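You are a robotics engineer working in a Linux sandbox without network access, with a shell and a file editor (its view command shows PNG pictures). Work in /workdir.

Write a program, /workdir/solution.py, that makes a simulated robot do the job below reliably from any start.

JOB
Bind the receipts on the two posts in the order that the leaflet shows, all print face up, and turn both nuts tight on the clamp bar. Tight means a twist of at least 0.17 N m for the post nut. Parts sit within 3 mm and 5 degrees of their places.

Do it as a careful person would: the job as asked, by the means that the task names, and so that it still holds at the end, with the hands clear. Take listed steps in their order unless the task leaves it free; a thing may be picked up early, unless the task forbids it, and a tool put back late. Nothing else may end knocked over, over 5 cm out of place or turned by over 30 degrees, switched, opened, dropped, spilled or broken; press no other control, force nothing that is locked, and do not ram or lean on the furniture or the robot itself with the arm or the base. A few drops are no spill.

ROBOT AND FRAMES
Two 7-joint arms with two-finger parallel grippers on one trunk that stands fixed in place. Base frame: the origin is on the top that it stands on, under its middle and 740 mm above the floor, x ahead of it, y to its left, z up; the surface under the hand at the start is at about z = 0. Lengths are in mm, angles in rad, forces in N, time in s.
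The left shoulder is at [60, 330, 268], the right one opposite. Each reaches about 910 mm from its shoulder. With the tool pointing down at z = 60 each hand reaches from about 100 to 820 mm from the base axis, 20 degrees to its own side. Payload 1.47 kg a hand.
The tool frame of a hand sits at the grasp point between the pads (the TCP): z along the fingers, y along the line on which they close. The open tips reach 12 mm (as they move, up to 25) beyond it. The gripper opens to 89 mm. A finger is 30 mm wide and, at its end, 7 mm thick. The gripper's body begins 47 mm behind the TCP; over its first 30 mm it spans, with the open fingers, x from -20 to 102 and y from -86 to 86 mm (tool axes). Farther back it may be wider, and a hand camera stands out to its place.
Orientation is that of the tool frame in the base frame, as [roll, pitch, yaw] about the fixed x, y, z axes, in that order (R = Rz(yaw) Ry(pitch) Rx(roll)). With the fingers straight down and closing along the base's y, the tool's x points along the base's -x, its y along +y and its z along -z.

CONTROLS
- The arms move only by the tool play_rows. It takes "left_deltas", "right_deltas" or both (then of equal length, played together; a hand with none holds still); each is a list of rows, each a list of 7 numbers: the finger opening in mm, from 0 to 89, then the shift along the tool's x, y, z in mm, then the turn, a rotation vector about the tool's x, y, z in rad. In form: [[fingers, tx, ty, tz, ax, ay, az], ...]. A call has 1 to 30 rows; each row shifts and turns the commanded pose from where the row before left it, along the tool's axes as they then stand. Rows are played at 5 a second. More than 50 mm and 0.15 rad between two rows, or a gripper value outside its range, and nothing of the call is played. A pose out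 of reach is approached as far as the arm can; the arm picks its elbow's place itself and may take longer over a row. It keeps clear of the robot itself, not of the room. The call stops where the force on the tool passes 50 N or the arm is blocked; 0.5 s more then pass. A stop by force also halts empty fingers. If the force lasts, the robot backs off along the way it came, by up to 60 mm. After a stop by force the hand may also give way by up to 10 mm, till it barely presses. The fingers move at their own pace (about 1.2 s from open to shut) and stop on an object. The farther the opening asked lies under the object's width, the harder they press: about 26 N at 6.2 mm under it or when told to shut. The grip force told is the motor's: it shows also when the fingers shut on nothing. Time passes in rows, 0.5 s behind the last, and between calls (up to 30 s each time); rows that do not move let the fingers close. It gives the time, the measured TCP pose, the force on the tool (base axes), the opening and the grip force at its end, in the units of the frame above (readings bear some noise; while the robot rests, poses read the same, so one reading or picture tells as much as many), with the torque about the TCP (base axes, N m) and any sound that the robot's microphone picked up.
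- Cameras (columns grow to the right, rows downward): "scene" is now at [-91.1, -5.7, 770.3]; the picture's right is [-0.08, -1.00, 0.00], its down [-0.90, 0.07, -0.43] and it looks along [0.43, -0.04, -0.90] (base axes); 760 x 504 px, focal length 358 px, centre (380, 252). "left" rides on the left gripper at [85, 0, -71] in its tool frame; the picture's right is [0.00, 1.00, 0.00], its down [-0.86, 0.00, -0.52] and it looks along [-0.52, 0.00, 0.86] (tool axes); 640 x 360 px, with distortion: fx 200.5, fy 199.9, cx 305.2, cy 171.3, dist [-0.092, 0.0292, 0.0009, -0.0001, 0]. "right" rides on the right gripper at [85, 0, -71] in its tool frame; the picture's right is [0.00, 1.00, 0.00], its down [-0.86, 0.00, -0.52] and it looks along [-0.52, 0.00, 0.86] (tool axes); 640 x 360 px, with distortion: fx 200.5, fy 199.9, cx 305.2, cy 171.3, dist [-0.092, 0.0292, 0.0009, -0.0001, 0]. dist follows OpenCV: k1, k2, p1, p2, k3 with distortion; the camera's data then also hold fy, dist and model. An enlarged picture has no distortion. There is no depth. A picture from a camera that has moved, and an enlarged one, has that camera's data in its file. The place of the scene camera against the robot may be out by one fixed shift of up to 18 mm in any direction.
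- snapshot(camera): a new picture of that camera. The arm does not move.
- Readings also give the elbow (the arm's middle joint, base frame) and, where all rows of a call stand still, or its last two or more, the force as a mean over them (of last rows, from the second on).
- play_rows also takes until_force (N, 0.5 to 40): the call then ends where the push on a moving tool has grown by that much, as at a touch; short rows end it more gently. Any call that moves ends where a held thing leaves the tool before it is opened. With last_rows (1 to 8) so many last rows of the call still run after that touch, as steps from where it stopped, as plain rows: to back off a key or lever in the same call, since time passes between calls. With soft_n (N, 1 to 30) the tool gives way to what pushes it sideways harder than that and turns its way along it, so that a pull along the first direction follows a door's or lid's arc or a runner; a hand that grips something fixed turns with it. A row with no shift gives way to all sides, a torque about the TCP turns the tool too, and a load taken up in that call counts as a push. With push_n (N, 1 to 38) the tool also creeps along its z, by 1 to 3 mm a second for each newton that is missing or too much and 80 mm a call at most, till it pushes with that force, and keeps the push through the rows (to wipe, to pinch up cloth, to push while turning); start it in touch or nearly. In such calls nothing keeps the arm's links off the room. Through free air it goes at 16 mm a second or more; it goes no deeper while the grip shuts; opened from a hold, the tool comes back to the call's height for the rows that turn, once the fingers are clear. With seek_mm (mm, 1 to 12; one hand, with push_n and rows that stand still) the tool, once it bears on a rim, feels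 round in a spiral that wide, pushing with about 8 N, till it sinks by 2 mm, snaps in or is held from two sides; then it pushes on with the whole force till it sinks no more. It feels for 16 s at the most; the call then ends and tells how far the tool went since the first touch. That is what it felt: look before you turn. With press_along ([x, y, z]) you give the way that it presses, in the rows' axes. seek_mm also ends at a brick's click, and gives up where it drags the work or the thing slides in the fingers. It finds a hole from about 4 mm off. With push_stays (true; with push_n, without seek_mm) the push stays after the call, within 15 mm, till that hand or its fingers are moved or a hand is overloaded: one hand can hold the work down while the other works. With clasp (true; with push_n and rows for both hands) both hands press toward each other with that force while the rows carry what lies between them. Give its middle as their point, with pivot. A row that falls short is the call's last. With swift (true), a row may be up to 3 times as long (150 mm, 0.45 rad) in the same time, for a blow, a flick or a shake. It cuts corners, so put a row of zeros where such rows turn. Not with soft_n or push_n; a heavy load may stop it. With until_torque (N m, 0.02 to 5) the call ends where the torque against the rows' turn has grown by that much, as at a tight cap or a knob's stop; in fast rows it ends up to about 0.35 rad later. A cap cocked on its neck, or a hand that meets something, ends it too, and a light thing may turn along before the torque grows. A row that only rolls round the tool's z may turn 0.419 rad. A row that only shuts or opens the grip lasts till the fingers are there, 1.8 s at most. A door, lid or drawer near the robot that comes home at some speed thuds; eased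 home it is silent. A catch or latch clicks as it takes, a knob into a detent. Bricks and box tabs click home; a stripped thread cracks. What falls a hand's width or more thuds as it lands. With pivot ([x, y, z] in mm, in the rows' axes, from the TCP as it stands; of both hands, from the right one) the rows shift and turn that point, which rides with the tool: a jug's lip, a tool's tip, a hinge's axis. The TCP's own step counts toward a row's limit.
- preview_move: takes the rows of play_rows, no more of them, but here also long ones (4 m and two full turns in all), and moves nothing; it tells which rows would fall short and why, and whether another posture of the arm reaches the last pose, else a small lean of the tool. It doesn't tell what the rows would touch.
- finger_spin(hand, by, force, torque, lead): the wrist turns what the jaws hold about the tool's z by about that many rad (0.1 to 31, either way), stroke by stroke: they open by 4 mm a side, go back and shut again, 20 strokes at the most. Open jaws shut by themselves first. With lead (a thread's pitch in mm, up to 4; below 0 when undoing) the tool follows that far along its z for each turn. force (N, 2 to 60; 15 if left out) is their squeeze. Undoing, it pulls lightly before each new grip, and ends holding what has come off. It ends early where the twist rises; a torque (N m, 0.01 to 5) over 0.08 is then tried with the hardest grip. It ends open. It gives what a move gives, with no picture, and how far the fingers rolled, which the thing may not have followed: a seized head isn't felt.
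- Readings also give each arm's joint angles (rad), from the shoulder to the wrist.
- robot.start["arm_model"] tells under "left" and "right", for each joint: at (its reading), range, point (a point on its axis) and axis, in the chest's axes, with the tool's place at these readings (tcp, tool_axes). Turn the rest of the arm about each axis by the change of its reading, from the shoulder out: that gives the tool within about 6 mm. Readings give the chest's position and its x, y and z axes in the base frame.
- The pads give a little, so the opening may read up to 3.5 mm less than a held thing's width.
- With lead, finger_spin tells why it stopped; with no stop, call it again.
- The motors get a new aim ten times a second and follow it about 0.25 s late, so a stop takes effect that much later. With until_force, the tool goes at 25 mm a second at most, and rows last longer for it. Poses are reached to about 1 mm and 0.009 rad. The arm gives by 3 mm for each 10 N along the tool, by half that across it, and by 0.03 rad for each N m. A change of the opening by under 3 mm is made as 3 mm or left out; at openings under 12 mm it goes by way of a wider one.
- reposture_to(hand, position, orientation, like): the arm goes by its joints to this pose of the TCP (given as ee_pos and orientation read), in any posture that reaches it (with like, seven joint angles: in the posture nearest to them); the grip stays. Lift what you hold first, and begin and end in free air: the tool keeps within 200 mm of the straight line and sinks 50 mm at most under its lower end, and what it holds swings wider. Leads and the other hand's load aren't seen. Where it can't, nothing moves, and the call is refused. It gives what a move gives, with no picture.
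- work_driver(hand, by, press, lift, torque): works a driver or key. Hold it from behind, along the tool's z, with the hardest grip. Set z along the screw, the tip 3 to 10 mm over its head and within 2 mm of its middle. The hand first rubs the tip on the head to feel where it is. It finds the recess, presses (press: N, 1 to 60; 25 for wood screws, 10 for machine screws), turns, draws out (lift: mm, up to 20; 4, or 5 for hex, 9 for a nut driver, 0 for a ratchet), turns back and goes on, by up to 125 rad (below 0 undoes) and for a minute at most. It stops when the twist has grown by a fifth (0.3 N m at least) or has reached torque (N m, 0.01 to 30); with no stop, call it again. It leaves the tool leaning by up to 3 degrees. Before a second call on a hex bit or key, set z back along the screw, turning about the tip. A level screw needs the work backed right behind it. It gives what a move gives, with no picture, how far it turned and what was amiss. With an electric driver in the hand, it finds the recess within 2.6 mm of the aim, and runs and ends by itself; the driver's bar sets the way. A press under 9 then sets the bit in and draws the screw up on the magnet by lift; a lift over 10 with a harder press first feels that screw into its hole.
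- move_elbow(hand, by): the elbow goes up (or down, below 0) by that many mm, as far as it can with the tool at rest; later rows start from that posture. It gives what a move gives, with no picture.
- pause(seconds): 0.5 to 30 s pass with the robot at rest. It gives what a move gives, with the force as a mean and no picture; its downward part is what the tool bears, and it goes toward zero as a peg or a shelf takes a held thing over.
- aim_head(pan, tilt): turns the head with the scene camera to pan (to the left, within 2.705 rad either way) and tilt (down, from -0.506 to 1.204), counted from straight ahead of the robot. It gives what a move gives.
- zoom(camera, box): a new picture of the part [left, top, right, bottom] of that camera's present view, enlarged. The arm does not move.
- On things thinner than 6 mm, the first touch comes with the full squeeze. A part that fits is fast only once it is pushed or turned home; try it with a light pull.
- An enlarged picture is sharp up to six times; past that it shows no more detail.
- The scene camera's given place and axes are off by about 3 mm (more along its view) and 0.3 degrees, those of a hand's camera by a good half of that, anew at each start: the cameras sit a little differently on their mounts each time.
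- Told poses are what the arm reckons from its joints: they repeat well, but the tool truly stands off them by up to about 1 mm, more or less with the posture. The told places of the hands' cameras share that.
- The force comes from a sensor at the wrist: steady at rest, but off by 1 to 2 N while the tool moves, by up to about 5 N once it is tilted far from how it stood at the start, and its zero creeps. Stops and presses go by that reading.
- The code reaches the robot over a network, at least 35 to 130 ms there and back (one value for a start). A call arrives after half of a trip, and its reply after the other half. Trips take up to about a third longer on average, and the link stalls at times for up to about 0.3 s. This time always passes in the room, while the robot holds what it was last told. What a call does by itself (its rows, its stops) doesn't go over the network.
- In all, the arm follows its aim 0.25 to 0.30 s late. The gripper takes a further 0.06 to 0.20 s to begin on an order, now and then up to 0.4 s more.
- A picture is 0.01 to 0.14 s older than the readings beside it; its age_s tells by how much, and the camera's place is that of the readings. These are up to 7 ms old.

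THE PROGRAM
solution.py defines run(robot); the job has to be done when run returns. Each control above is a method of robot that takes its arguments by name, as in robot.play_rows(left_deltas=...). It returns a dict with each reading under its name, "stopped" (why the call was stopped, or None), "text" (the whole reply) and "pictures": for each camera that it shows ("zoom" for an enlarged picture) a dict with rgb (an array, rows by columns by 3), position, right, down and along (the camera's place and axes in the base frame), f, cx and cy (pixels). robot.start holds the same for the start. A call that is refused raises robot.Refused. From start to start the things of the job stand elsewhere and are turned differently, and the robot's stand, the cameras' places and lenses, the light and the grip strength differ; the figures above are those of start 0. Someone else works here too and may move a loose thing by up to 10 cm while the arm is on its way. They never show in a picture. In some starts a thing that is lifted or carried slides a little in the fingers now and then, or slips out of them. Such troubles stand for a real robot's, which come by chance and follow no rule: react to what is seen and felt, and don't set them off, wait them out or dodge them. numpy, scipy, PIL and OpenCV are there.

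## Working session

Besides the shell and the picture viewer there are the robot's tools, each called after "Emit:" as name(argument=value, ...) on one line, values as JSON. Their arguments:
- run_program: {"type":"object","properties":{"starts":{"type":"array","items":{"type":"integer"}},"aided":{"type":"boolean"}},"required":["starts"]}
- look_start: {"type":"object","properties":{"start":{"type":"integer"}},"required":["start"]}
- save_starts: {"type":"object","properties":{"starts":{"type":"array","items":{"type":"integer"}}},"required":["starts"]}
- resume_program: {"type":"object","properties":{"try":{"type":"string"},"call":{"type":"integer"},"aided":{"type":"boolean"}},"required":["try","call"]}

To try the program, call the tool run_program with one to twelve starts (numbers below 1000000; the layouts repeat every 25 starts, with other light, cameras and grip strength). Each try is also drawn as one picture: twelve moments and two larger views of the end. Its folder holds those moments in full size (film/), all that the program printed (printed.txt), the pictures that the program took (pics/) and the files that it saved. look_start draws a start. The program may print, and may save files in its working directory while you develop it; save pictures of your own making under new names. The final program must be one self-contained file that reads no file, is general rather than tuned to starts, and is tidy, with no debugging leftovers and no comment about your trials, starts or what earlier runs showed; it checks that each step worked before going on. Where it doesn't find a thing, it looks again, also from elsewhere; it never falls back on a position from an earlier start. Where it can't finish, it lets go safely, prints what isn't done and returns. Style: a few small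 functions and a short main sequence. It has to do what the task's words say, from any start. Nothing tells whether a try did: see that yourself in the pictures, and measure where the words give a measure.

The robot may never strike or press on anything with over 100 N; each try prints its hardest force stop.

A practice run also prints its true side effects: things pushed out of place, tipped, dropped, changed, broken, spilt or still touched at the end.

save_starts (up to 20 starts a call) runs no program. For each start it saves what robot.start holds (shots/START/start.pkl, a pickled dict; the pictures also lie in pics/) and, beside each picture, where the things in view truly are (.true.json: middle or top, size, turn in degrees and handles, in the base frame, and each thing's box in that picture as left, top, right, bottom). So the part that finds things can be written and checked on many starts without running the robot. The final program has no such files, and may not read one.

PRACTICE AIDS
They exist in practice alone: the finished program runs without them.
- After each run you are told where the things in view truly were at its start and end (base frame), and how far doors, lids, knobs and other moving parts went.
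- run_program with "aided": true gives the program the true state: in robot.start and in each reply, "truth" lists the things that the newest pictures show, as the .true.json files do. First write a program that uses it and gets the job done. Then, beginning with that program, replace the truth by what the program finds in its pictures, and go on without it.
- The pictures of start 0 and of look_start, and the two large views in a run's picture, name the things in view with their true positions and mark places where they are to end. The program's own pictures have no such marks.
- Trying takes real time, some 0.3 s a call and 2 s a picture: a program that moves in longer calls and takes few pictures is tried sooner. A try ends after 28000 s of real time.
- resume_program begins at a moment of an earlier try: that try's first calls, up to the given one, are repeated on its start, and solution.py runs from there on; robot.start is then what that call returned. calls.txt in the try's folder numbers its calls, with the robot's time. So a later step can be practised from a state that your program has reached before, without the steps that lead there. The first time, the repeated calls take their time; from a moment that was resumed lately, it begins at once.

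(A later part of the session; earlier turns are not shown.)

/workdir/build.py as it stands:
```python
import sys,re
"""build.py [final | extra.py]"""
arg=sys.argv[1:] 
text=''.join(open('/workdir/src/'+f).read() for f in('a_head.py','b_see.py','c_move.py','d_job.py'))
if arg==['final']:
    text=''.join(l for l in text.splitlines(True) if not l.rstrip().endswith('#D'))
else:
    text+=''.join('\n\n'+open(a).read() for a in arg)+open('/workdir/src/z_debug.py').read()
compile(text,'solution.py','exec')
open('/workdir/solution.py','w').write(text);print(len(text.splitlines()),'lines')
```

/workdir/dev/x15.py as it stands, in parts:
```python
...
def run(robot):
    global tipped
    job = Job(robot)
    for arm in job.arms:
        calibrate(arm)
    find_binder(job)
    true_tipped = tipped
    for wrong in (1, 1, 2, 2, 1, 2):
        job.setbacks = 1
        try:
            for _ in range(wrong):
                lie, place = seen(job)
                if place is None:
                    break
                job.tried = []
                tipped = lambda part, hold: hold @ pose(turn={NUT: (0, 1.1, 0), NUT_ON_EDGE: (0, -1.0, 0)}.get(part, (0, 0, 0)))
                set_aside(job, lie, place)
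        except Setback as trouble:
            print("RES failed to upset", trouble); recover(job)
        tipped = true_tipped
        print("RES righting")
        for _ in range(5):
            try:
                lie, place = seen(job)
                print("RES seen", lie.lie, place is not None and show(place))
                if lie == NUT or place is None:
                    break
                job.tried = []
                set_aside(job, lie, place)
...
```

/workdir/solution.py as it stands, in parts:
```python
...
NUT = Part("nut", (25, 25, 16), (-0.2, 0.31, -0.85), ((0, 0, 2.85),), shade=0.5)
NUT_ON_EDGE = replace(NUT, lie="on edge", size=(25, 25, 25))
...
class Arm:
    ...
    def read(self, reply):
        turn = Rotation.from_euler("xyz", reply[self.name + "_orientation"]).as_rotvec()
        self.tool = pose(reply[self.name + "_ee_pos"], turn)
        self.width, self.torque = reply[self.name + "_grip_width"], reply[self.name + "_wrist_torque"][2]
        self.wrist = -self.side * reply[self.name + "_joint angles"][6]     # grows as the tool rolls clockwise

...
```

```bash
cd /workdir && python - <<'EOF'
s=open('dev/x15.py').read()
s=s.replace("global tipped","global tipped, grasps").replace("true_tipped = tipped","true_tipped, true_grasps = tipped, grasps")
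s=s.replace("{NUT: (0, 1.1, 0), NUT_ON_EDGE: (0, -1.0, 0)}.get(part, (0, 0, 0)))","{NUT: (0, -1.6, 0), NUT_ON_EDGE: (0, -1.35, 0)}.get(part, (0, 0, 0)))\n                grasps = lambda part: [(t * np.pi / 6, 3, 0.8) for t in range(12)] if part == NUT else [(0, 5, 0.5)] if part == NUT_ON_EDGE else true_grasps(part)")
s=s.replace("        tipped = true_tipped\n","        tipped, grasps = true_tipped, true_grasps\n")
open('dev/x15.py','w').write(s)
EOF
python build.py dev/x15.py && grep -c "true_grasps" solution.py
```

```text
1480 lines
3
```

Emit:
run_program(starts=[0], aided=true)

```text
start 0: the program ran to its end; ended at 897 s after 605 calls; force stops 0; side effects: none; picture: runs/047_start0/film.png
truly, at the start (base frame, mm): binder back middle [305.0, -68.0, 44.0], turned 91.0 degrees; receipt wad middle [306.0, 291.0, 6.0], turned -82.0 degrees; tab divider middle [309.0, -259.0, 13.0], turned -88.0 degrees; receipt wad middle [133.0, 201.0, 6.0], turned -93.0 degrees; tab divider middle [479.0, -254.0, 13.0], turned -88.0 degrees; receipt wad middle [443.0, 196.0, 6.0], turned -85.0 degrees; tab divider middle [224.0, -261.0, 13.0], turned -88.0 degrees; receipt wad middle [140.0, -77.0, 6.0], turned -158.0 degrees; tab divider middle [394.0, -256.0, 13.0], turned -88.0 degrees; binder cover middle [449.0, -15.0, 11.0], turned -107.0 degrees; clamp bar middle [377.0, 24.0, 5.0], turned -91.0 degrees; post nut middle [40.0, -223.0, 8.0], turned 110.0 degrees; post nut middle [308.0, 115.0, 8.0], turned 137.0 degrees; divider rest middle [352.0, -250.0, 6.0], turned -88.0 degrees; leaflet middle [632.0, -50.0, 133.0], turned -92.0 degrees; cover rest middle [475.0, -40.0, 6.0], turned -90.0 degrees
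truly, at the end (base frame, mm): binder back middle [305.0, -68.0, 44.0], turned 91.0 degrees; receipt wad middle [306.0, 291.0, 6.0], turned -82.0 degrees; tab divider middle [309.0, -259.0, 13.0], turned -88.0 degrees; receipt wad middle [133.0, 201.0, 6.0], turned -93.0 degrees; tab divider middle [479.0, -254.0, 13.0], turned -88.0 degrees; receipt wad middle [443.0, 196.0, 6.0], turned -85.0 degrees; tab divider middle [224.0, -261.0, 13.0], turned -88.0 degrees; receipt wad middle [141.0, -81.0, 6.0], turned -158.0 degrees; tab divider middle [394.0, -256.0, 13.0], turned -88.0 degrees; binder cover middle [449.0, -15.0, 11.0], turned -107.0 degrees; clamp bar middle [378.0, 23.0, 5.0], turned -91.0 degrees; post nut middle [40.0, -223.0, 8.0], turned 110.0 degrees; post nut middle [284.0, 84.0, 8.0], turned -67.0 degrees; thumb nut middle [230.0, 335.0, 8.0], turned -90.0 degrees; thumb nut middle [230.0, 395.0, 8.0], turned -90.0 degrees; print head middle [305.0, 455.0, 6.0], turned -90.0 degrees
RES [([308.0, 115.0, 8.0], 137.0, 0)]
RES righting
RES [([165.0, 44.0, 12.0], 90.0, 90)]
RES seen on edge [167.6 43.1 25.0 y-1.0 t0.0]
RES [([296.0, 86.0, 8.0], 158.0, 0)]
RES seen flat [295.5 84.2 16.1 y-1.2 t0.0]
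RES [([296.0, 86.0, 8.0], 158.0, 0)]
RES righting
RES [([202.0, 83.0, 12.0], -176.0, 90)]
RES seen on edge [202.0 79.9 25.0 y-85.8 t0.0]
RES [([302.0, 102.0, 8.0], 158.0, 0)]
RES seen flat [302.2 101.4 17.9 y-0.0 t0.0]
RES [([302.0, 102.0, 8.0], 158.0, 0)]
RES [([168.0, 48.0, 12.0], 91.0, 90)]
RES righting
RES [([276.0, 91.0, 8.0], 83.0, 180)]
RES seen face down [275.0 89.0 16.0 y-10.6 t0.0]
RES [([209.0, 68.0, 12.0], 150.0, 90)]
RES seen on edge [209.8 69.3 25.1 y60.6 t0.0]
RES [([324.0, 117.0, 8.0], 156.0, 0)]
RES seen flat [324.3 116.0 17.7 y-0.0 t0.0]
RES [([324.0, 117.0, 8.0], 156.0, 0)]
RES [([193.0, 73.0, 12.0], 90.0, 90)]
RES righting
RES [([330.0, 108.0, 8.0], -160.0, 180)]
RES seen face down [329.9 106.2 16.0 y18.8 t0.0]
RES [([211.0, 80.0, 12.0], -105.0, 90)]
RES seen on edge [208.8 79.6 25.1 y165.0 t0.0]
RES [([306.0, 145.0, 8.0], -116.0, 0)]
RES seen flat [306.3 144.2 17.5 y-0.0 t0.0]
RES [([306.0, 145.0, 8.0], -116.0, 0)]
RES righting
RES [([205.0, 83.0, 12.0], -178.0, 90)]
RES seen on edge [204.8 80.1 25.0 y-87.4 t0.0]
RES [([305.0, 103.0, 8.0], -113.0, 0)]
RES seen flat [305.1 100.7 16.1 y-1.1 t0.0]
RES [([305.0, 103.0, 8.0], -113.0, 0)]
RES [([166.0, 50.0, 12.0], -90.0, 90)]
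RES righting
RES [([256.0, 87.0, 8.0], -66.0, 180)]
RES seen face down [255.9 85.1 16.1 y-10.9 t0.0]
RES [([349.0, 161.0, 12.0], -30.0, 90)]
RES seen on edge [350.5 162.3 25.1 y59.4 t0.0]
RES [([284.0, 84.0, 8.0], -67.0, 0)]
RES seen flat [284.4 82.2 16.1 y-1.1 t0.0]
end: robot time 897, calls 605, cpu 46
```

```bash
cd /workdir && rm -rf src_v5 && cp -r src src_v5 && python build.py && grep -c "RES " solution.py; grep -n "^def run" solution.py; ls runs | tail -3
```

```text
1433 lines
0
1230:def run_down(arm, top):
1345:def run(robot):
1427:def run(robot):
045_start0
046_start0
047_start0
```

Emit:
run_program(starts=[124,137,125,120,107,110,117,128,146,143,139,102])

```text
start 124: the program ran to its end; ended at 1689 s after 1477 calls; force stops 1, the hardest at 91 N; side effects: lp head was pushed out of place; picture: runs/048_start124/film.png
truly, at the start (base frame, mm): binder back middle [334.0, -267.0, 44.0], turned 0.0 degrees; receipt wad middle [382.0, -25.0, 6.0], turned -93.0 degrees; tab divider middle [267.0, -475.0, 13.0], turned -93.0 degrees; receipt wad middle [227.0, -72.0, 6.0], turned -104.0 degrees; tab divider middle [437.0, -484.0, 13.0], turned -93.0 degrees; receipt wad middle [483.0, -85.0, 6.0], turned -95.0 degrees; tab divider middle [182.0, -471.0, 13.0], turned -93.0 degrees; receipt wad middle [96.0, -169.0, 6.0], turned 147.0 degrees; tab divider middle [352.0, -480.0, 13.0], turned -93.0 degrees; binder cover middle [376.0, -453.0, 15.0], turned -139.0 degrees; clamp bar middle [395.0, -372.0, 9.0], turned -176.0 degrees; post nut middle [317.0, -160.0, 8.0], turned 167.0 degrees; post nut middle [378.0, -150.0, 8.0], turned 33.0 degrees; rubber band carton middle [532.0, 90.0, 13.0], turned -93.0 degrees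; cover rest middle [475.0, -240.0, 6.0], turned -90.0 degrees; index tab carton middle [598.0, 50.0, 20.0], turned -86.0 degrees
truly, at the end (base frame, mm): binder back middle [360.0, -193.0, 44.0], turned 37.0 degrees; receipt wad middle [356.0, -197.0, 15.0], turned 38.0 degrees; tab divider middle [362.0, -192.0, 22.0], turned 37.0 degrees; receipt wad middle [355.0, -197.0, 29.0], turned 36.0 degrees; tab divider middle [361.0, -193.0, 35.0], turned 37.0 degrees; receipt wad middle [355.0, -197.0, 42.0], turned 37.0 degrees; tab divider middle [361.0, -192.0, 49.0], turned 37.0 degrees; receipt wad middle [355.0, -197.0, 56.0], turned 36.0 degrees; tab divider middle [361.0, -193.0, 63.0], turned 36.0 degrees; binder cover middle [355.0, -197.0, 65.0], turned 37.0 degrees; clamp bar middle [395.0, -372.0, 9.0], turned -176.0 degrees; post nut middle [316.0, -159.0, 8.0], turned 166.0 degrees; post nut middle [342.0, -102.0, 8.0], turned 76.0 degrees; platen roller middle [240.0, 590.0, 19.0], turned -90.0 degrees; roller rest middle [240.0, 590.0, 11.0], turned -90.0 degrees; divider rest middle [310.0, -471.0, 6.0], turned -93.0 degrees
Setback: the red divider is not in the hand as it should be
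Setback: the red divider had to be put right first
Setback: the red divider had to be put right first
Setback: the red divider had to be put right first
Setback: the purple divider does not lie in its seat
Setback: the left hand was stopped on its way
Setback: no hand reaches the clamp bar
Setback: the clamp bar had to be put right first
Setback: the clamp bar had to be put right first
Setback: the clamp bar had to be put right first
Setback: the clamp bar had to be put right first
Setback: the clamp bar had to be put right first
Setback: the clamp bar had to be put right first
Setback: the clamp bar had to be put right first
Setback: the clamp bar had to be put right first
Setback: the clamp bar had to be put right first
Setback: the clamp bar had to be put right first
Setback: the clamp bar had to be put right first
Not done: the clamp bar had to be put right first. Still to do: clamp bar, nut, nut, the last tightening.
end: robot time 1688, calls 1477, cpu 309

start 137: the program crashed; ended at 1254 s after 991 calls; force stops 2, the hardest at 79 N; side effects: none; picture: runs/048_start137/film.png
truly, at the start (base frame, mm): binder back middle [316.0, -342.0, 44.0], turned -85.0 degrees; receipt wad middle [390.0, -123.0, 6.0], turned -92.0 degrees; tab divider middle [169.0, -552.0, 13.0], turned -111.0 degrees; receipt wad middle [111.0, -149.0, 6.0], turned 86.0 degrees; tab divider middle [327.0, -613.0, 13.0], turned -111.0 degrees; receipt wad middle [473.0, -135.0, 6.0], turned 88.0 degrees; tab divider middle [90.0, -521.0, 13.0], turned -111.0 degrees; receipt wad middle [231.0, -105.0, 6.0], turned -61.0 degrees; tab divider middle [248.0, -582.0, 13.0], turned -111.0 degrees; binder cover middle [161.0, -476.0, 15.0], turned -26.0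 degrees; clamp bar middle [401.0, -309.0, 5.0], turned -88.0 degrees; post nut middle [155.0, -330.0, 8.0], turned 178.0 degrees; post nut middle [225.0, -309.0, 8.0], turned 95.0 degrees; rubber band carton middle [532.0, -10.0, 13.0], turned -93.0 degrees; index tab carton middle [598.0, -50.0, 20.0], turned -86.0 degrees; roll hood middle [415.0, 140.0, 25.0], turned -90.0 degrees
truly, at the end (base frame, mm): binder back middle [356.0, 2.0, 44.0], turned -29.0 degrees; receipt wad middle [351.0, 5.0, 15.0], turned -28.0 degrees; tab divider middle [357.0, 1.0, 22.0], turned -28.0 degrees; receipt wad middle [350.0, 5.0, 29.0], turned -28.0 degrees; tab divider middle [357.0, 2.0, 35.0], turned -28.0 degrees; receipt wad middle [351.0, 4.0, 42.0], turned -28.0 degrees; tab divider middle [357.0, 1.0, 49.0], turned -29.0 degrees; receipt wad middle [350.0, 5.0, 56.0], turned -28.0 degrees; tab divider middle [357.0, 2.0, 62.0], turned -28.0 degrees; binder cover middle [350.0, 5.0, 65.0], turned -28.0 degrees; clamp bar middle [358.0, 19.0, 71.0], turned -28.0 degrees; post nut middle [393.0, -1.0, 86.0], turned -14.0 degrees; post nut middle [323.0, 38.0, 83.0], turned 90.0 degrees; thumb nut middle [230.0, 35.0, 8.0], turned -90.0 degrees; thumb nut middle [230.0, 95.0, 8.0], turned -90.0 degrees; platen roller middle [240.0, 490.0, 19.0], turned -90.0 degrees
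Setback: no hand reaches the nut
Setback: the nut had to be put right first
Setback: the nut does not lie in its seat
end: robot time 1253, calls 991, cpu 323
Traceback (most recent call last):
  File "solution.py", line 1430, in run
    plain_run(Spy(robot))
    ~~~~~~~~~^^^^^^^^^^^^
  File "solution.py", line 1356, in run
    insist(job, bind, NUT, job.seat(NUT, post))
    ~~~~~~^^^^^^^^^^^^^^^^^^^^^^^^^^^^^^^^^^^^^
  File "solution.py", line 1337, in insist
    return step(job, *arguments)
  File "solution.py", line 1198, in bind
    arm, hold = regrip(job, part, place)
                ~~~~~~^^^^^^^^^^^^^^^^^^
  File "solution.py", line 1185, in regrip
    return grasp_at(job, part, place, lambda _, hold: [[hover(place @ hold)]] * (part != NUT or tilt_of(hold) < 0.1))
  File "solution.py", line 910, in grasp_at
    arm, grasp = choose(job, part, place, onward)
                 ~~~~~~^^^^^^^^^^^^^^^^^^^^^^^^^^
  File "solution.py", line 872, in choose
    paths = onward(arm, hold) if onward else [[above]]
            ~~~~~~^^^^^^^^^^^
  File "solution.py", line 1185, in <lambda>
    return grasp_at(job, part, place, lambda _, hold: [[hover(place @ hold)]] * (part != NUT or tilt_of(hold) < 0.1))
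                                                      ~~~~~~~~~~~~~~~~~~~~~~~~^~~~~~~~~~~~~~~~~~~~~~~~~~~~~~~~~~~~~~
TypeError: can't multiply sequence by non-int of type 'numpy.bool'

start 125: the program ran to its end; ended at 726 s after 434 calls; force stops 0; side effects: none; picture: runs/048_start125/film.png
truly, at the start (base frame, mm): binder back middle [305.0, -68.0, 44.0], turned 91.0 degrees; receipt wad middle [306.0, 291.0, 6.0], turned -82.0 degrees; tab divider middle [309.0, -259.0, 13.0], turned -88.0 degrees; receipt wad middle [133.0, 201.0, 6.0], turned -93.0 degrees; tab divider middle [479.0, -254.0, 13.0], turned -88.0 degrees; receipt wad middle [443.0, 196.0, 6.0], turned -85.0 degrees; tab divider middle [224.0, -261.0, 13.0], turned -88.0 degrees; receipt wad middle [140.0, -77.0, 6.0], turned -158.0 degrees; tab divider middle [394.0, -256.0, 13.0], turned -88.0 degrees; binder cover middle [449.0, -15.0, 11.0], turned -107.0 degrees; clamp bar middle [377.0, 24.0, 5.0], turned -91.0 degrees; post nut middle [40.0, -223.0, 8.0], turned 110.0 degrees; post nut middle [308.0, 115.0, 8.0], turned 137.0 degrees; divider rest middle [352.0, -250.0, 6.0], turned -88.0 degrees; leaflet middle [632.0, -50.0, 133.0], turned -92.0 degrees; cover rest middle [475.0, -40.0, 6.0], turned -90.0 degrees
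truly, at the end (base frame, mm): binder back middle [239.0, -80.0, 44.0], turned 101.0 degrees; receipt wad middle [240.0, -85.0, 15.0], turned 101.0 degrees; tab divider middle [317.0, -58.0, 1.0], turned -76.0 degrees; receipt wad middle [133.0, 201.0, 6.0], turned -93.0 degrees; tab divider middle [479.0, -254.0, 13.0], turned -88.0 degrees; receipt wad middle [443.0, 196.0, 6.0], turned -85.0 degrees; tab divider middle [224.0, -261.0, 13.0], turned -88.0 degrees; receipt wad middle [133.0, -77.0, 6.0], turned -160.0 degrees; tab divider middle [394.0, -256.0, 13.0], turned -88.0 degrees; binder cover middle [201.0, 82.0, 2.0], turned 44.0 degrees; clamp bar middle [449.0, 31.0, 5.0], turned -63.0 degrees; post nut middle [40.0, -223.0, 8.0], turned 110.0 degrees; post nut middle [308.0, 115.0, 8.0], turned 137.0 degrees; ribbon cassette middle [230.0, 480.0, 16.0], turned -90.0 degrees; thumb nut middle [230.0, 395.0, 8.0], turned -90.0 degrees; print head middle [305.0, 455.0, 6.0], turned -90.0 degrees
Setback: the red divider is not in the hand as it should be
Setback: the red divider slipped out
Setback: the red divider slipped out
Setback: the red divider slipped out
Setback: the red divider slipped out
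Setback: the red divider had to be put right first
Setback: the right hand was stopped on its way
Setback: the red divider had to be put right first
Setback: no hand reaches the fingertip
Setback: the red divider had to be put right first
Setback: the red divider had to be put right first
Setback: no hand reaches the fingertip
Not done: no hand reaches the fingertip. Still to do: red divider, yellow wad, green divider, pink wad, orange divider, blue wad, purple divider, cover, clamp bar, nut, nut, the last tightening.
end: robot time 725, calls 434, cpu 152

start 120: the program crashed; ended at 749 s after 611 calls; force stops 0; side effects: none; picture: runs/048_start120/film.png
truly, at the start (base frame, mm): binder back middle [336.0, -80.0, 44.0], turned -101.0 degrees; receipt wad middle [385.0, 146.0, 6.0], turned -89.0 degrees; tab divider middle [289.0, -361.0, 13.0], turned -69.0 degrees; receipt wad middle [179.0, -22.0, 6.0], turned 122.0 degrees; tab divider middle [448.0, -301.0, 13.0], turned -69.0 degrees; receipt wad middle [477.0, 110.0, 6.0], turned -89.0 degrees; tab divider middle [209.0, -391.0, 13.0], turned -69.0 degrees; receipt wad middle [289.0, 103.0, 6.0], turned -98.0 degrees; tab divider middle [369.0, -331.0, 13.0], turned -69.0 degrees; binder cover middle [433.0, 166.0, 14.0], turned -75.0 degrees; clamp bar middle [155.0, -146.0, 5.0], turned -164.0 degrees; post nut middle [380.0, 38.0, 8.0], turned 76.0 degrees; post nut middle [38.0, -184.0, 8.0], turned 126.0 degrees; leaflet middle [627.0, -131.0, 133.0], turned -89.0 degrees; cover rest middle [475.0, -90.0, 6.0], turned -90.0 degrees; divider rest middle [327.0, -339.0, 6.0], turned -69.0 degrees
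truly, at the end (base frame, mm): binder back middle [330.0, -79.0, 44.0], turned -102.0 degrees; receipt wad middle [331.0, -73.0, 15.0], turned -102.0 degrees; tab divider middle [330.0, -80.0, 22.0], turned -102.0 degrees; receipt wad middle [332.0, -73.0, 29.0], turned -102.0 degrees; tab divider middle [330.0, -81.0, 35.0], turned -101.0 degrees; receipt wad middle [331.0, -74.0, 42.0], turned -101.0 degrees; tab divider middle [329.0, -81.0, 49.0], turned -102.0 degrees; receipt wad middle [331.0, -74.0, 56.0], turned -102.0 degrees; tab divider middle [330.0, -80.0, 62.0], turned -101.0 degrees; binder cover middle [332.0, -74.0, 65.0], turned -101.0 degrees; clamp bar middle [347.0, -77.0, 71.0], turned -102.0 degrees; post nut middle [380.0, 38.0, 8.0], turned 76.0 degrees; post nut middle [355.0, -38.0, 87.0], turned -18.0 degrees; cover rest middle [475.0, -90.0, 6.0], turned -90.0 degrees; ribbon cassette middle [230.0, 430.0, 16.0], turned -90.0 degrees; divider rest middle [327.0, -339.0, 6.0], turned -69.0 degrees
Setback: the nut had to be put right first
Setback: the nut does not lie in its seat
end: robot time 748, calls 611, cpu 126
Traceback (most recent call last):
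  File "solution.py", line 1430, in run
    plain_run(Spy(robot))
    ~~~~~~~~~^^^^^^^^^^^^
  File "solution.py", line 1356, in run
    insist(job, bind, NUT, job.seat(NUT, post))
    ~~~~~~^^^^^^^^^^^^^^^^^^^^^^^^^^^^^^^^^^^^^
  File "solution.py", line 1337, in insist
    return step(job, *arguments)
  File "solution.py", line 1198, in bind
    arm, hold = regrip(job, part, place)
                ~~~~~~^^^^^^^^^^^^^^^^^^
  File "solution.py", line 1185, in regrip
    return grasp_at(job, part, place, lambda _, hold: [[hover(place @ hold)]] * (part != NUT or tilt_of(hold) < 0.1))
  File "solution.py", line 910, in grasp_at
    arm, grasp = choose(job, part, place, onward)
                 ~~~~~~^^^^^^^^^^^^^^^^^^^^^^^^^^
  File "solution.py", line 872, in choose
    paths = onward(arm, hold) if onward else [[above]]
            ~~~~~~^^^^^^^^^^^
  File "solution.py", line 1185, in <lambda>
    return grasp_at(job, part, place, lambda _, hold: [[hover(place @ hold)]] * (part != NUT or tilt_of(hold) < 0.1))
                                                      ~~~~~~~~~~~~~~~~~~~~~~~~^~~~~~~~~~~~~~~~~~~~~~~~~~~~~~~~~~~~~~
TypeError: can't multiply sequence by non-int of type 'numpy.bool'

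start 107: the program ran to its end; ended at 1500 s after 1132 calls; force stops 0; side effects: none; picture: runs/048_start107/film.png
truly, at the start (base frame, mm): binder back middle [241.0, -26.0, 44.0], turned 76.0 degrees; receipt wad middle [342.0, 160.0, 6.0], turned -88.0 degrees; tab divider middle [255.0, -270.0, 13.0], turned -86.0 degrees; receipt wad middle [114.0, 186.0, 6.0], turned 17.0 degrees; tab divider middle [424.0, -257.0, 13.0], turned -86.0 degrees; receipt wad middle [427.0, 160.0, 6.0], turned -89.0 degrees; tab divider middle [170.0, -277.0, 13.0], turned -86.0 degrees; receipt wad middle [256.0, 201.0, 6.0], turned -79.0 degrees; tab divider middle [340.0, -264.0, 13.0], turned -86.0 degrees; binder cover middle [387.0, 194.0, 14.0], turned 109.0 degrees; clamp bar middle [327.0, -58.0, 5.0], turned -97.0 degrees; post nut middle [-21.0, -98.0, 8.0], turned -76.0 degrees; post nut middle [419.0, -148.0, 8.0], turned 36.0 degrees; leaflet middle [575.0, -52.0, 133.0], turned -90.0 degrees; cover rest middle [425.0, -40.0, 6.0], turned -90.0 degrees; rubber band carton middle [482.0, 290.0, 13.0], turned -93.0 degrees
truly, at the end (base frame, mm): binder back middle [233.0, -31.0, 44.0], turned 74.0 degrees; receipt wad middle [232.0, -36.0, 15.0], turned 74.0 degrees; tab divider middle [234.0, -29.0, 21.0], turned 74.0 degrees; receipt wad middle [231.0, -37.0, 28.0], turned 74.0 degrees; tab divider middle [233.0, -30.0, 35.0], turned 74.0 degrees; receipt wad middle [231.0, -37.0, 42.0], turned 75.0 degrees; tab divider middle [234.0, -31.0, 48.0], turned 74.0 degrees; receipt wad middle [231.0, -37.0, 55.0], turned 74.0 degrees; tab divider middle [233.0, -31.0, 62.0], turned 74.0 degrees; binder cover middle [231.0,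 -37.0, 64.0], turned 74.0 degrees; clamp bar middle [217.0, -33.0, 70.0], turned -106.0 degrees; post nut middle [227.0, 6.0, 82.0], turned 29.0 degrees; post nut middle [205.0, -71.0, 82.0], turned -140.0 degrees; ribbon cassette middle [180.0, 480.0, 16.0], turned -90.0 degrees; print head middle [255.0, 455.0, 6.0], turned -90.0 degrees; printer body middle [280.0, 620.0, 34.0], turned -90.0 degrees
Setback: the clamp bar does not lie in its seat
Setback: no hand reaches the clamp bar
Setback: no hand reaches the clamp bar
Setback: the nut had to be put right first
Setback: the nut had to be put right first
Setback: no hand gets a view
Done: the receipts are bound and both nuts are tight.
end: robot time 1500, calls 1132, cpu 268

start 110: the program ran to its end; ended at 1834 s after 1299 calls; force stops 0; side effects: none; picture: runs/048_start110/film.png
truly, at the start (base frame, mm): binder back middle [259.0, -60.0, 44.0], turned 65.0 degrees; receipt wad middle [391.0, 166.0, 6.0], turned -91.0 degrees; tab divider middle [306.0, -267.0, 13.0], turned -91.0 degrees; receipt wad middle [161.0, 155.0, 6.0], turned -132.0 degrees; tab divider middle [476.0, -270.0, 13.0], turned -91.0 degrees; receipt wad middle [464.0, 161.0, 6.0], turned -91.0 degrees; tab divider middle [221.0, -265.0, 13.0], turned -91.0 degrees; receipt wad middle [280.0, 207.0, 6.0], turned -88.0 degrees; tab divider middle [391.0, -268.0, 13.0], turned -91.0 degrees; binder cover middle [432.0, -26.0, 12.0], turned 45.0 degrees; clamp bar middle [423.0, -44.0, 5.0], turned 87.0 degrees; post nut middle [103.0, -218.0, 8.0], turned -116.0 degrees; post nut middle [110.0, -45.0, 8.0], turned 36.0 degrees; leaflet middle [625.0, -36.0, 133.0], turned -91.0 degrees; index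 tab carton middle [598.0, 250.0, 20.0], turned -86.0 degrees; rubber band carton middle [532.0, 290.0, 13.0], turned -93.0 degrees
truly, at the end (base frame, mm): binder back middle [263.0, -61.0, 44.0], turned 55.0 degrees; receipt wad middle [259.0, -65.0, 15.0], turned 55.0 degrees; tab divider middle [263.0, -60.0, 22.0], turned 54.0 degrees; receipt wad middle [259.0, -66.0, 28.0], turned 54.0 degrees; tab divider middle [263.0, -61.0, 35.0], turned 54.0 degrees; receipt wad middle [259.0, -66.0, 42.0], turned 54.0 degrees; tab divider middle [263.0, -60.0, 48.0], turned 55.0 degrees; receipt wad middle [259.0, -67.0, 55.0], turned 55.0 degrees; tab divider middle [263.0, -60.0, 62.0], turned 55.0 degrees; binder cover middle [260.0, -66.0, 64.0], turned 55.0 degrees; clamp bar middle [247.0, -57.0, 70.0], turned 55.0 degrees; post nut middle [270.0, -24.0, 82.0], turned 1.0 degrees; post nut middle [223.0, -89.0, 82.0], turned -179.0 degrees; ribbon cassette middle [230.0, 480.0, 16.0], turned -90.0 degrees; print head middle [305.0, 455.0, 6.0], turned -90.0 degrees; printer body middle [330.0, 620.0, 34.0], turned -90.0 degrees
Setback: the pink wad does not lie in its seat
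Setback: the right hand was stopped on its way
Setback: the nut had to be put right first
Setback: the nut could not be gripped
Setback: the nut could not be gripped
Setback: the nut could not be gripped
Setback: the nut could not be gripped
Setback: the nut could not be gripped
Setback: the nut could not be gripped
Setback: the nut could not be gripped
Setback: the nut could not be gripped
Setback: the nut could not be gripped
Setback: the nut could not be gripped
Done: the receipts are bound and both nuts are tight.
end: robot time 1834, calls 1299, cpu 212

start 117: the program crashed; ended at 1106 s after 854 calls; force stops 0; side effects: none; picture: runs/048_start117/film.png
truly, at the start (base frame, mm): binder back middle [194.0, -17.0, 44.0], turned -34.0 degrees; receipt wad middle [344.0, 231.0, 6.0], turned -93.0 degrees; tab divider middle [251.0, -185.0, 13.0], turned -92.0 degrees; receipt wad middle [204.0, 135.0, 6.0], turned 175.0 degrees; tab divider middle [421.0, -191.0, 13.0], turned -92.0 degrees; receipt wad middle [423.0, 200.0, 6.0], turned -95.0 degrees; tab divider middle [166.0, -182.0, 13.0], turned -92.0 degrees; receipt wad middle [235.0, 281.0, 6.0], turned 122.0 degrees; tab divider middle [335.0, -188.0, 13.0], turned -92.0 degrees; binder cover middle [378.0, -184.0, 15.0], turned -109.0 degrees; clamp bar middle [374.0, 101.0, 5.0], turned 174.0 degrees; post nut middle [197.0, -304.0, 8.0], turned -111.0 degrees; post nut middle [21.0, 111.0, 8.0], turned -25.0 degrees; leaflet middle [579.0, 27.0, 133.0], turned -88.0 degrees; divider rest middle [294.0, -179.0, 6.0], turned -92.0 degrees; cover rest middle [425.0, 10.0, 6.0], turned -90.0 degrees
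truly, at the end (base frame, mm): binder back middle [195.0, -3.0, 44.0], turned -34.0 degrees; receipt wad middle [190.0, -1.0, 15.0], turned -33.0 degrees; tab divider middle [197.0, -4.0, 22.0], turned -33.0 degrees; receipt wad middle [190.0, 0.0, 29.0], turned -33.0 degrees; tab divider middle [196.0, -5.0, 35.0], turned -33.0 degrees; receipt wad middle [190.0, -1.0, 42.0], turned -33.0 degrees; tab divider middle [196.0, -4.0, 49.0], turned -34.0 degrees; receipt wad middle [190.0, -1.0, 56.0], turned -34.0 degrees; tab divider middle [196.0, -4.0, 62.0], turned -34.0 degrees; binder cover middle [190.0, -1.0, 65.0], turned -34.0 degrees; clamp bar middle [198.0, 13.0, 71.0], turned 146.0 degrees; post nut middle [165.0, 35.0, 83.0], turned -111.0 degrees; post nut middle [232.0, -9.0, 87.0], turned 3.0 degrees; cover rest middle [425.0, 10.0, 6.0], turned -90.0 degrees; divider rest middle [294.0, -179.0, 6.0], turned -92.0 degrees; thumb nut middle [180.0, 385.0, 8.0], turned -90.0 degrees
Setback: no hand reaches the nut
Setback: no hand reaches the fingertip
Setback: no hand reaches the fingertip
Setback: the nut does not lie in its seat
end: robot time 1106, calls 854, cpu 272
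Traceback (most recent call last):
  File "solution.py", line 1430, in run
    plain_run(Spy(robot))
    ~~~~~~~~~^^^^^^^^^^^^
  File "solution.py", line 1356, in run
    insist(job, bind, NUT, job.seat(NUT, post))
    ~~~~~~^^^^^^^^^^^^^^^^^^^^^^^^^^^^^^^^^^^^^
  File "solution.py", line 1337, in insist
    return step(job, *arguments)
  File "solution.py", line 1198, in bind
    arm, hold = regrip(job, part, place)
                ~~~~~~^^^^^^^^^^^^^^^^^^
  File "solution.py", line 1185, in regrip
    return grasp_at(job, part, place, lambda _, hold: [[hover(place @ hold)]] * (part != NUT or tilt_of(hold) < 0.1))
  File "solution.py", line 910, in grasp_at
    arm, grasp = choose(job, part, place, onward)
                 ~~~~~~^^^^^^^^^^^^^^^^^^^^^^^^^^
  File "solution.py", line 872, in choose
    paths = onward(arm, hold) if onward else [[above]]
            ~~~~~~^^^^^^^^^^^
  File "solution.py", line 1185, in <lambda>
    return grasp_at(job, part, place, lambda _, hold: [[hover(place @ hold)]] * (part != NUT or tilt_of(hold) < 0.1))
                                                      ~~~~~~~~~~~~~~~~~~~~~~~~^~~~~~~~~~~~~~~~~~~~~~~~~~~~~~~~~~~~~~
TypeError: can't multiply sequence by non-int of type 'numpy.bool'

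start 128: the program ran to its end; ended at 1491 s after 966 calls; force stops 0; side effects: none; picture: runs/048_start128/film.png
truly, at the start (base frame, mm): binder back middle [69.0, -188.0, 44.0], turned 94.0 degrees; receipt wad middle [373.0, 245.0, 6.0], turned -61.0 degrees; tab divider middle [279.0, -285.0, 13.0], turned -77.0 degrees; receipt wad middle [78.0, 177.0, 6.0], turned -106.0 degrees; tab divider middle [444.0, -247.0, 13.0], turned -77.0 degrees; receipt wad middle [477.0, 160.0, 6.0], turned -89.0 degrees; tab divider middle [196.0, -305.0, 13.0], turned -77.0 degrees; receipt wad middle [272.0, 105.0, 6.0], turned -158.0 degrees; tab divider middle [362.0, -266.0, 13.0], turned -77.0 degrees; binder cover middle [275.0, -328.0, 15.0], turned 165.0 degrees; clamp bar middle [350.0, 2.0, 5.0], turned 4.0 degrees; post nut middle [262.0, -45.0, 8.0], turned 35.0 degrees; post nut middle [224.0, -127.0, 8.0], turned -94.0 degrees; cover rest middle [475.0, -40.0, 6.0], turned -90.0 degrees; leaflet middle [631.0, -22.0, 133.0], turned -89.0 degrees; divider rest middle [319.0, -269.0, 6.0], turned -77.0 degrees
truly, at the end (base frame, mm): binder back middle [332.0, -111.0, 44.0], turned -134.0 degrees; receipt wad middle [337.0, -106.0, 15.0], turned -134.0 degrees; tab divider middle [332.0, -111.0, 22.0], turned -134.0 degrees; receipt wad middle [337.0, -106.0, 28.0], turned -134.0 degrees; tab divider middle [331.0, -111.0, 35.0], turned -134.0 degrees; receipt wad middle [336.0, -106.0, 42.0], turned -134.0 degrees; tab divider middle [332.0, -111.0, 48.0], turned -134.0 degrees; receipt wad middle [336.0, -107.0, 55.0], turned -134.0 degrees; tab divider middle [331.0, -112.0, 62.0], turned -134.0 degrees; binder cover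 middle [336.0, -107.0, 64.0], turned -134.0 degrees; clamp bar middle [347.0, -117.0, 70.0], turned 46.0 degrees; post nut middle [375.0, -89.0, 82.0], turned 149.0 degrees; post nut middle [320.0, -146.0, 82.0], turned 5.0 degrees; ribbon cassette middle [230.0, 480.0, 16.0], turned -90.0 degrees; thumb nut middle [230.0, 395.0, 8.0], turned -90.0 degrees; print head middle [305.0, 455.0, 6.0], turned -90.0 degrees
Setback: the green divider does not lie in its seat
Setback: the green divider had to be put right first
Setback: the clamp bar does not lie in its seat
Setback: the clamp bar does not lie in its seat
Setback: the nut had to be put right first
Done: the receipts are bound and both nuts are tight.
end: robot time 1491, calls 966, cpu 206

start 146: the program ran to its end; ended at 1367 s after 957 calls; force stops 0; side effects: none; picture: runs/048_start146/film.png
truly, at the start (base frame, mm): binder back middle [216.0, -320.0, 44.0], turned -68.0 degrees; receipt wad middle [344.0, -84.0, 6.0], turned -84.0 degrees; tab divider middle [169.0, -539.0, 13.0], turned -87.0 degrees; receipt wad middle [66.0, -198.0, 6.0], turned -178.0 degrees; tab divider middle [339.0, -531.0, 13.0], turned -87.0 degrees; receipt wad middle [434.0, -105.0, 6.0], turned -94.0 degrees; tab divider middle [84.0, -543.0, 13.0], turned -87.0 degrees; receipt wad middle [201.0, -54.0, 6.0], turned -74.0 degrees; tab divider middle [254.0, -535.0, 13.0], turned -87.0 degrees; binder cover middle [272.0, -569.0, 15.0], turned 155.0 degrees; clamp bar middle [326.0, -313.0, 5.0], turned -94.0 degrees; post nut middle [377.0, -385.0, 8.0], turned -38.0 degrees; post nut middle [254.0, -162.0, 8.0], turned 175.0 degrees; index tab carton middle [548.0, 0.0, 20.0],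 turned -86.0 degrees; rubber band carton middle [482.0, 40.0, 13.0], turned -93.0 degrees; label carton middle [632.0, -5.0, 55.0], turned -92.0 degrees
truly, at the end (base frame, mm): binder back middle [338.0, 48.0, 44.0], turned 9.0 degrees; receipt wad middle [331.0, 47.0, 15.0], turned 9.0 degrees; tab divider middle [339.0, 48.0, 21.0], turned 9.0 degrees; receipt wad middle [331.0, 47.0, 28.0], turned 9.0 degrees; tab divider middle [338.0, 48.0, 35.0], turned 9.0 degrees; receipt wad middle [331.0, 47.0, 42.0], turned 9.0 degrees; tab divider middle [339.0, 48.0, 48.0], turned 9.0 degrees; receipt wad middle [331.0, 47.0, 55.0], turned 10.0 degrees; tab divider middle [338.0, 48.0, 62.0], turned 10.0 degrees; binder cover middle [332.0, 47.0, 64.0], turned 10.0 degrees; clamp bar middle [328.0, 61.0, 70.0], turned -171.0 degrees; post nut middle [290.0, 56.0, 82.0], turned -124.0 degrees; post nut middle [369.0, 68.0, 82.0], turned 8.0 degrees; divider rest middle [211.0, -530.0, 6.0], turned -87.0 degrees; roll spindle middle [360.0, 530.0, 56.0], turned -90.0 degrees; spindle block middle [360.0, 530.0, 14.0], turned -90.0 degrees
Setback: the cover does not lie in its seat
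Done: the receipts are bound and both nuts are tight.
end: robot time 1367, calls 957, cpu 118

start 143: the program ran to its end; ended at 1282 s after 724 calls; force stops 0; side effects: none; picture: runs/048_start143/film.png
truly, at the start (base frame, mm): binder back middle [325.0, -52.0, 44.0], turned 138.0 degrees; receipt wad middle [329.0, 87.0, 6.0], turned -4.0 degrees; tab divider middle [270.0, -238.0, 13.0], turned -91.0 degrees; receipt wad middle [177.0, 202.0, 6.0], turned 52.0 degrees; tab divider middle [440.0, -242.0, 13.0], turned -92.0 degrees; receipt wad middle [460.0, 102.0, 6.0], turned -80.0 degrees; tab divider middle [185.0, -236.0, 13.0], turned -91.0 degrees; receipt wad middle [319.0, 236.0, 6.0], turned 64.0 degrees; tab divider middle [355.0, -240.0, 13.0], turned -91.0 degrees; binder cover middle [479.0, -325.0, 11.0], turned 96.0 degrees; clamp bar middle [130.0, -3.0, 5.0], turned 72.0 degrees; post nut middle [196.0, 52.0, 8.0], turned 162.0 degrees; post nut middle [486.0, -135.0, 8.0], turned 10.0 degrees; divider rest middle [313.0, -232.0, 6.0], turned -91.0 degrees; cover rest middle [475.0, -40.0, 6.0], turned -90.0 degrees; leaflet middle [629.0, -29.0, 133.0], turned -89.0 degrees
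truly, at the end (base frame, mm): binder back middle [322.0, -32.0, 44.0], turned 145.0 degrees; receipt wad middle [329.0, 87.0, 6.0], turned -4.0 degrees; tab divider middle [205.0, -197.0, 13.0], turned -92.0 degrees; receipt wad middle [177.0, 202.0, 6.0], turned 52.0 degrees; tab divider middle [305.0, -198.0, 14.0], turned -66.0 degrees; receipt wad middle [460.0, 102.0, 6.0], turned -80.0 degrees; tab divider middle [148.0, -204.0, 13.0], turned -94.0 degrees; receipt wad middle [319.0, 236.0, 6.0], turned 64.0 degrees; tab divider middle [261.0, -181.0, 13.0], turned -92.0 degrees; binder cover middle [327.0, -333.0, 2.0], turned 92.0 degrees; clamp bar middle [130.0, -3.0, 5.0], turned 72.0 degrees; post nut middle [196.0, 52.0, 8.0], turned 162.0 degrees; post nut middle [486.0, -135.0, 8.0], turned 10.0 degrees; ribbon cassette middle [230.0, 480.0, 16.0], turned -90.0 degrees; thumb nut middle [230.0, 395.0, 8.0], turned -90.0 degrees; print head middle [305.0, 455.0, 6.0], turned -90.0 degrees
Setback: the cover could not be gripped
Setback: the cover had to be put right first
Setback: the cover had to be put right first
Setback: the cover had to be put right first
Setback: the cover had to be put right first
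Setback: the cover had to be put right first
Setback: the cover had to be put right first
Setback: the cover had to be put right first
Setback: the cover had to be put right first
Setback: the cover had to be put right first
Setback: the cover had to be put right first
Setback: the cover had to be put right first
Not done: the cover had to be put right first. Still to do: white wad, red divider, yellow wad, green divider, pink wad, orange divider, blue wad, purple divider, cover, clamp bar, nut, nut, the last tightening.
end: robot time 1282, calls 724, cpu 308

start 139: the program ran to its end; ended at 2472 s after 742 calls; force stops 0; side effects: none; picture: runs/048_start139/film.png
truly, at the start (base frame, mm): binder back middle [234.0, -293.0, 44.0], turned 168.0 degrees; receipt wad middle [384.0, -5.0, 6.0], turned 94.0 degrees; tab divider middle [289.0, -472.0, 13.0], turned -105.0 degrees; receipt wad middle [239.0, 0.0, 6.0], turned -91.0 degrees; tab divider middle [454.0, -516.0, 13.0], turned -105.0 degrees; receipt wad middle [474.0, -54.0, 6.0], turned -95.0 degrees; tab divider middle [207.0, -450.0, 13.0], turned -105.0 degrees; receipt wad middle [1.0, -139.0, 6.0], turned -72.0 degrees; tab divider middle [372.0, -494.0, 13.0], turned -105.0 degrees; binder cover middle [262.0, 2.0, 14.0], turned 47.0 degrees; clamp bar middle [378.0, -185.0, 5.0], turned -114.0 degrees; post nut middle [353.0, -315.0, 8.0], turned -2.0 degrees; post nut middle [263.0, -203.0, 8.0], turned -30.0 degrees; divider rest middle [333.0, -477.0, 6.0], turned -105.0 degrees; leaflet middle [628.0, -286.0, 133.0], turned -89.0 degrees; cover rest middle [475.0, -240.0, 6.0], turned -90.0 degrees
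truly, at the end (base frame, mm): binder back middle [374.0, 120.0, 44.0], turned -1.0 degrees; receipt wad middle [368.0, 119.0, 15.0], turned -1.0 degrees; tab divider middle [375.0, 120.0, 22.0], turned -1.0 degrees; receipt wad middle [368.0, 120.0, 29.0], turned -1.0 degrees; tab divider middle [378.0, 124.0, 64.0], turned -9.0 degrees; receipt wad middle [474.0, -54.0, 6.0], turned -95.0 degrees; tab divider middle [208.0, -451.0, 13.0], turned -105.0 degrees; receipt wad middle [1.0, -139.0, 6.0], turned -72.0 degrees; tab divider middle [372.0, -495.0, 13.0], turned -105.0 degrees; binder cover middle [148.0, -117.0, 2.0], turned -69.0 degrees; clamp bar middle [378.0, -185.0, 5.0], turned -114.0 degrees; post nut middle [353.0, -315.0, 8.0], turned -2.0 degrees; post nut middle [263.0, -203.0, 8.0], turned -30.0 degrees; platen roller middle [240.0, 590.0, 19.0], turned -90.0 degrees; roller rest middle [240.0, 590.0, 11.0], turned -90.0 degrees; divider rest middle [333.0, -477.0, 6.0], turned -105.0 degrees
Setback: the green divider does not lie in its seat
Setback: the green divider is not to be seen
Setback: the green divider is not to be seen
Setback: the green divider is not to be seen
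Setback: the green divider is not to be seen
Setback: the green divider is not to be seen
Setback: the green divider is not to be seen
Setback: the green divider is not to be seen
Setback: the green divider is not to be seen
Setback: the green divider is not to be seen
Setback: the green divider slipped out
Setback: the green divider slipped out
Not done: the green divider slipped out. Still to do: green divider, pink wad, orange divider, blue wad, purple divider, cover, clamp bar, nut, nut, the last tightening.
end: robot time 2472, calls 742, cpu 1702

start 102: the program ran to its end; ended at 1966 s after 1520 calls; force stops 0; side effects: none; picture: runs/048_start102/film.png
truly, at the start (base frame, mm): binder back middle [305.0, -153.0, 44.0], turned -82.0 degrees; receipt wad middle [364.0, 18.0, 6.0], turned -95.0 degrees; tab divider middle [273.0, -384.0, 13.0], turned -93.0 degrees; receipt wad middle [117.0, 149.0, 6.0], turned -175.0 degrees; tab divider middle [442.0, -393.0, 13.0], turned -93.0 degrees; receipt wad middle [458.0, 101.0, 6.0], turned -86.0 degrees; tab divider middle [188.0, -380.0, 13.0], turned -93.0 degrees; receipt wad middle [279.0, 28.0, 6.0], turned -98.0 degrees; tab divider middle [358.0, -388.0, 13.0], turned -93.0 degrees; binder cover middle [303.0, 16.0, 14.0], turned -82.0 degrees; clamp bar middle [93.0, -146.0, 5.0], turned -149.0 degrees; post nut middle [214.0, -111.0, 8.0], turned -170.0 degrees; post nut middle [171.0, 21.0, 8.0], turned -59.0 degrees; divider rest middle [316.0, -379.0, 6.0], turned -93.0 degrees; cover rest middle [475.0, -140.0, 6.0], turned -90.0 degrees; leaflet middle [629.0, -140.0, 133.0], turned -90.0 degrees
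truly, at the end (base frame, mm): binder back middle [306.0, -155.0, 44.0], turned -85.0 degrees; receipt wad middle [306.0, -150.0, 15.0], turned -85.0 degrees; tab divider middle [306.0, -157.0, 22.0], turned -85.0 degrees; receipt wad middle [306.0, -150.0, 29.0], turned -85.0 degrees; tab divider middle [306.0, -157.0, 35.0], turned -85.0 degrees; receipt wad middle [305.0, -149.0, 42.0], turned -86.0 degrees; tab divider middle [305.0, -157.0, 49.0], turned -85.0 degrees; receipt wad middle [306.0, -149.0, 56.0], turned -85.0 degrees; tab divider middle [306.0, -156.0, 62.0], turned -85.0 degrees; binder cover middle [305.0, -149.0, 65.0], turned -85.0 degrees; clamp bar middle [321.0, -147.0, 71.0], turned 95.0 degrees; post nut middle [318.0, -108.0, 83.0], turned 102.0 degrees; post nut middle [108.0, 245.0, 12.0], turned 152.0 degrees; printer body middle [330.0, 520.0, 34.0], turned -90.0 degrees; ribbon cassette middle [230.0, 380.0, 16.0], turned -90.0 degrees; platen roller middle [239.0, 690.0, 19.0], turned -90.0 degrees
Setback: the pink wad slipped out
Setback: the purple divider does not lie in its seat
Setback: the purple divider could not be gripped
Setback: the nut slipped out
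Setback: the nut had to be put right first
Setback: no hand reaches the fingertip
Setback: no hand reaches the fingertip
Setback: no hand reaches the fingertip
Setback: no hand reaches the fingertip
Setback: no hand reaches the fingertip
Setback: the nut had to be put right first
Setback: the nut had to be put right first
Setback: the nut had to be put right first
Setback: no hand reaches the fingertip
Setback: no hand reaches the fingertip
Not done: no hand reaches the fingertip. Still to do: nut, the last tightening.
end: robot time 1963, calls 1520, cpu 718
```

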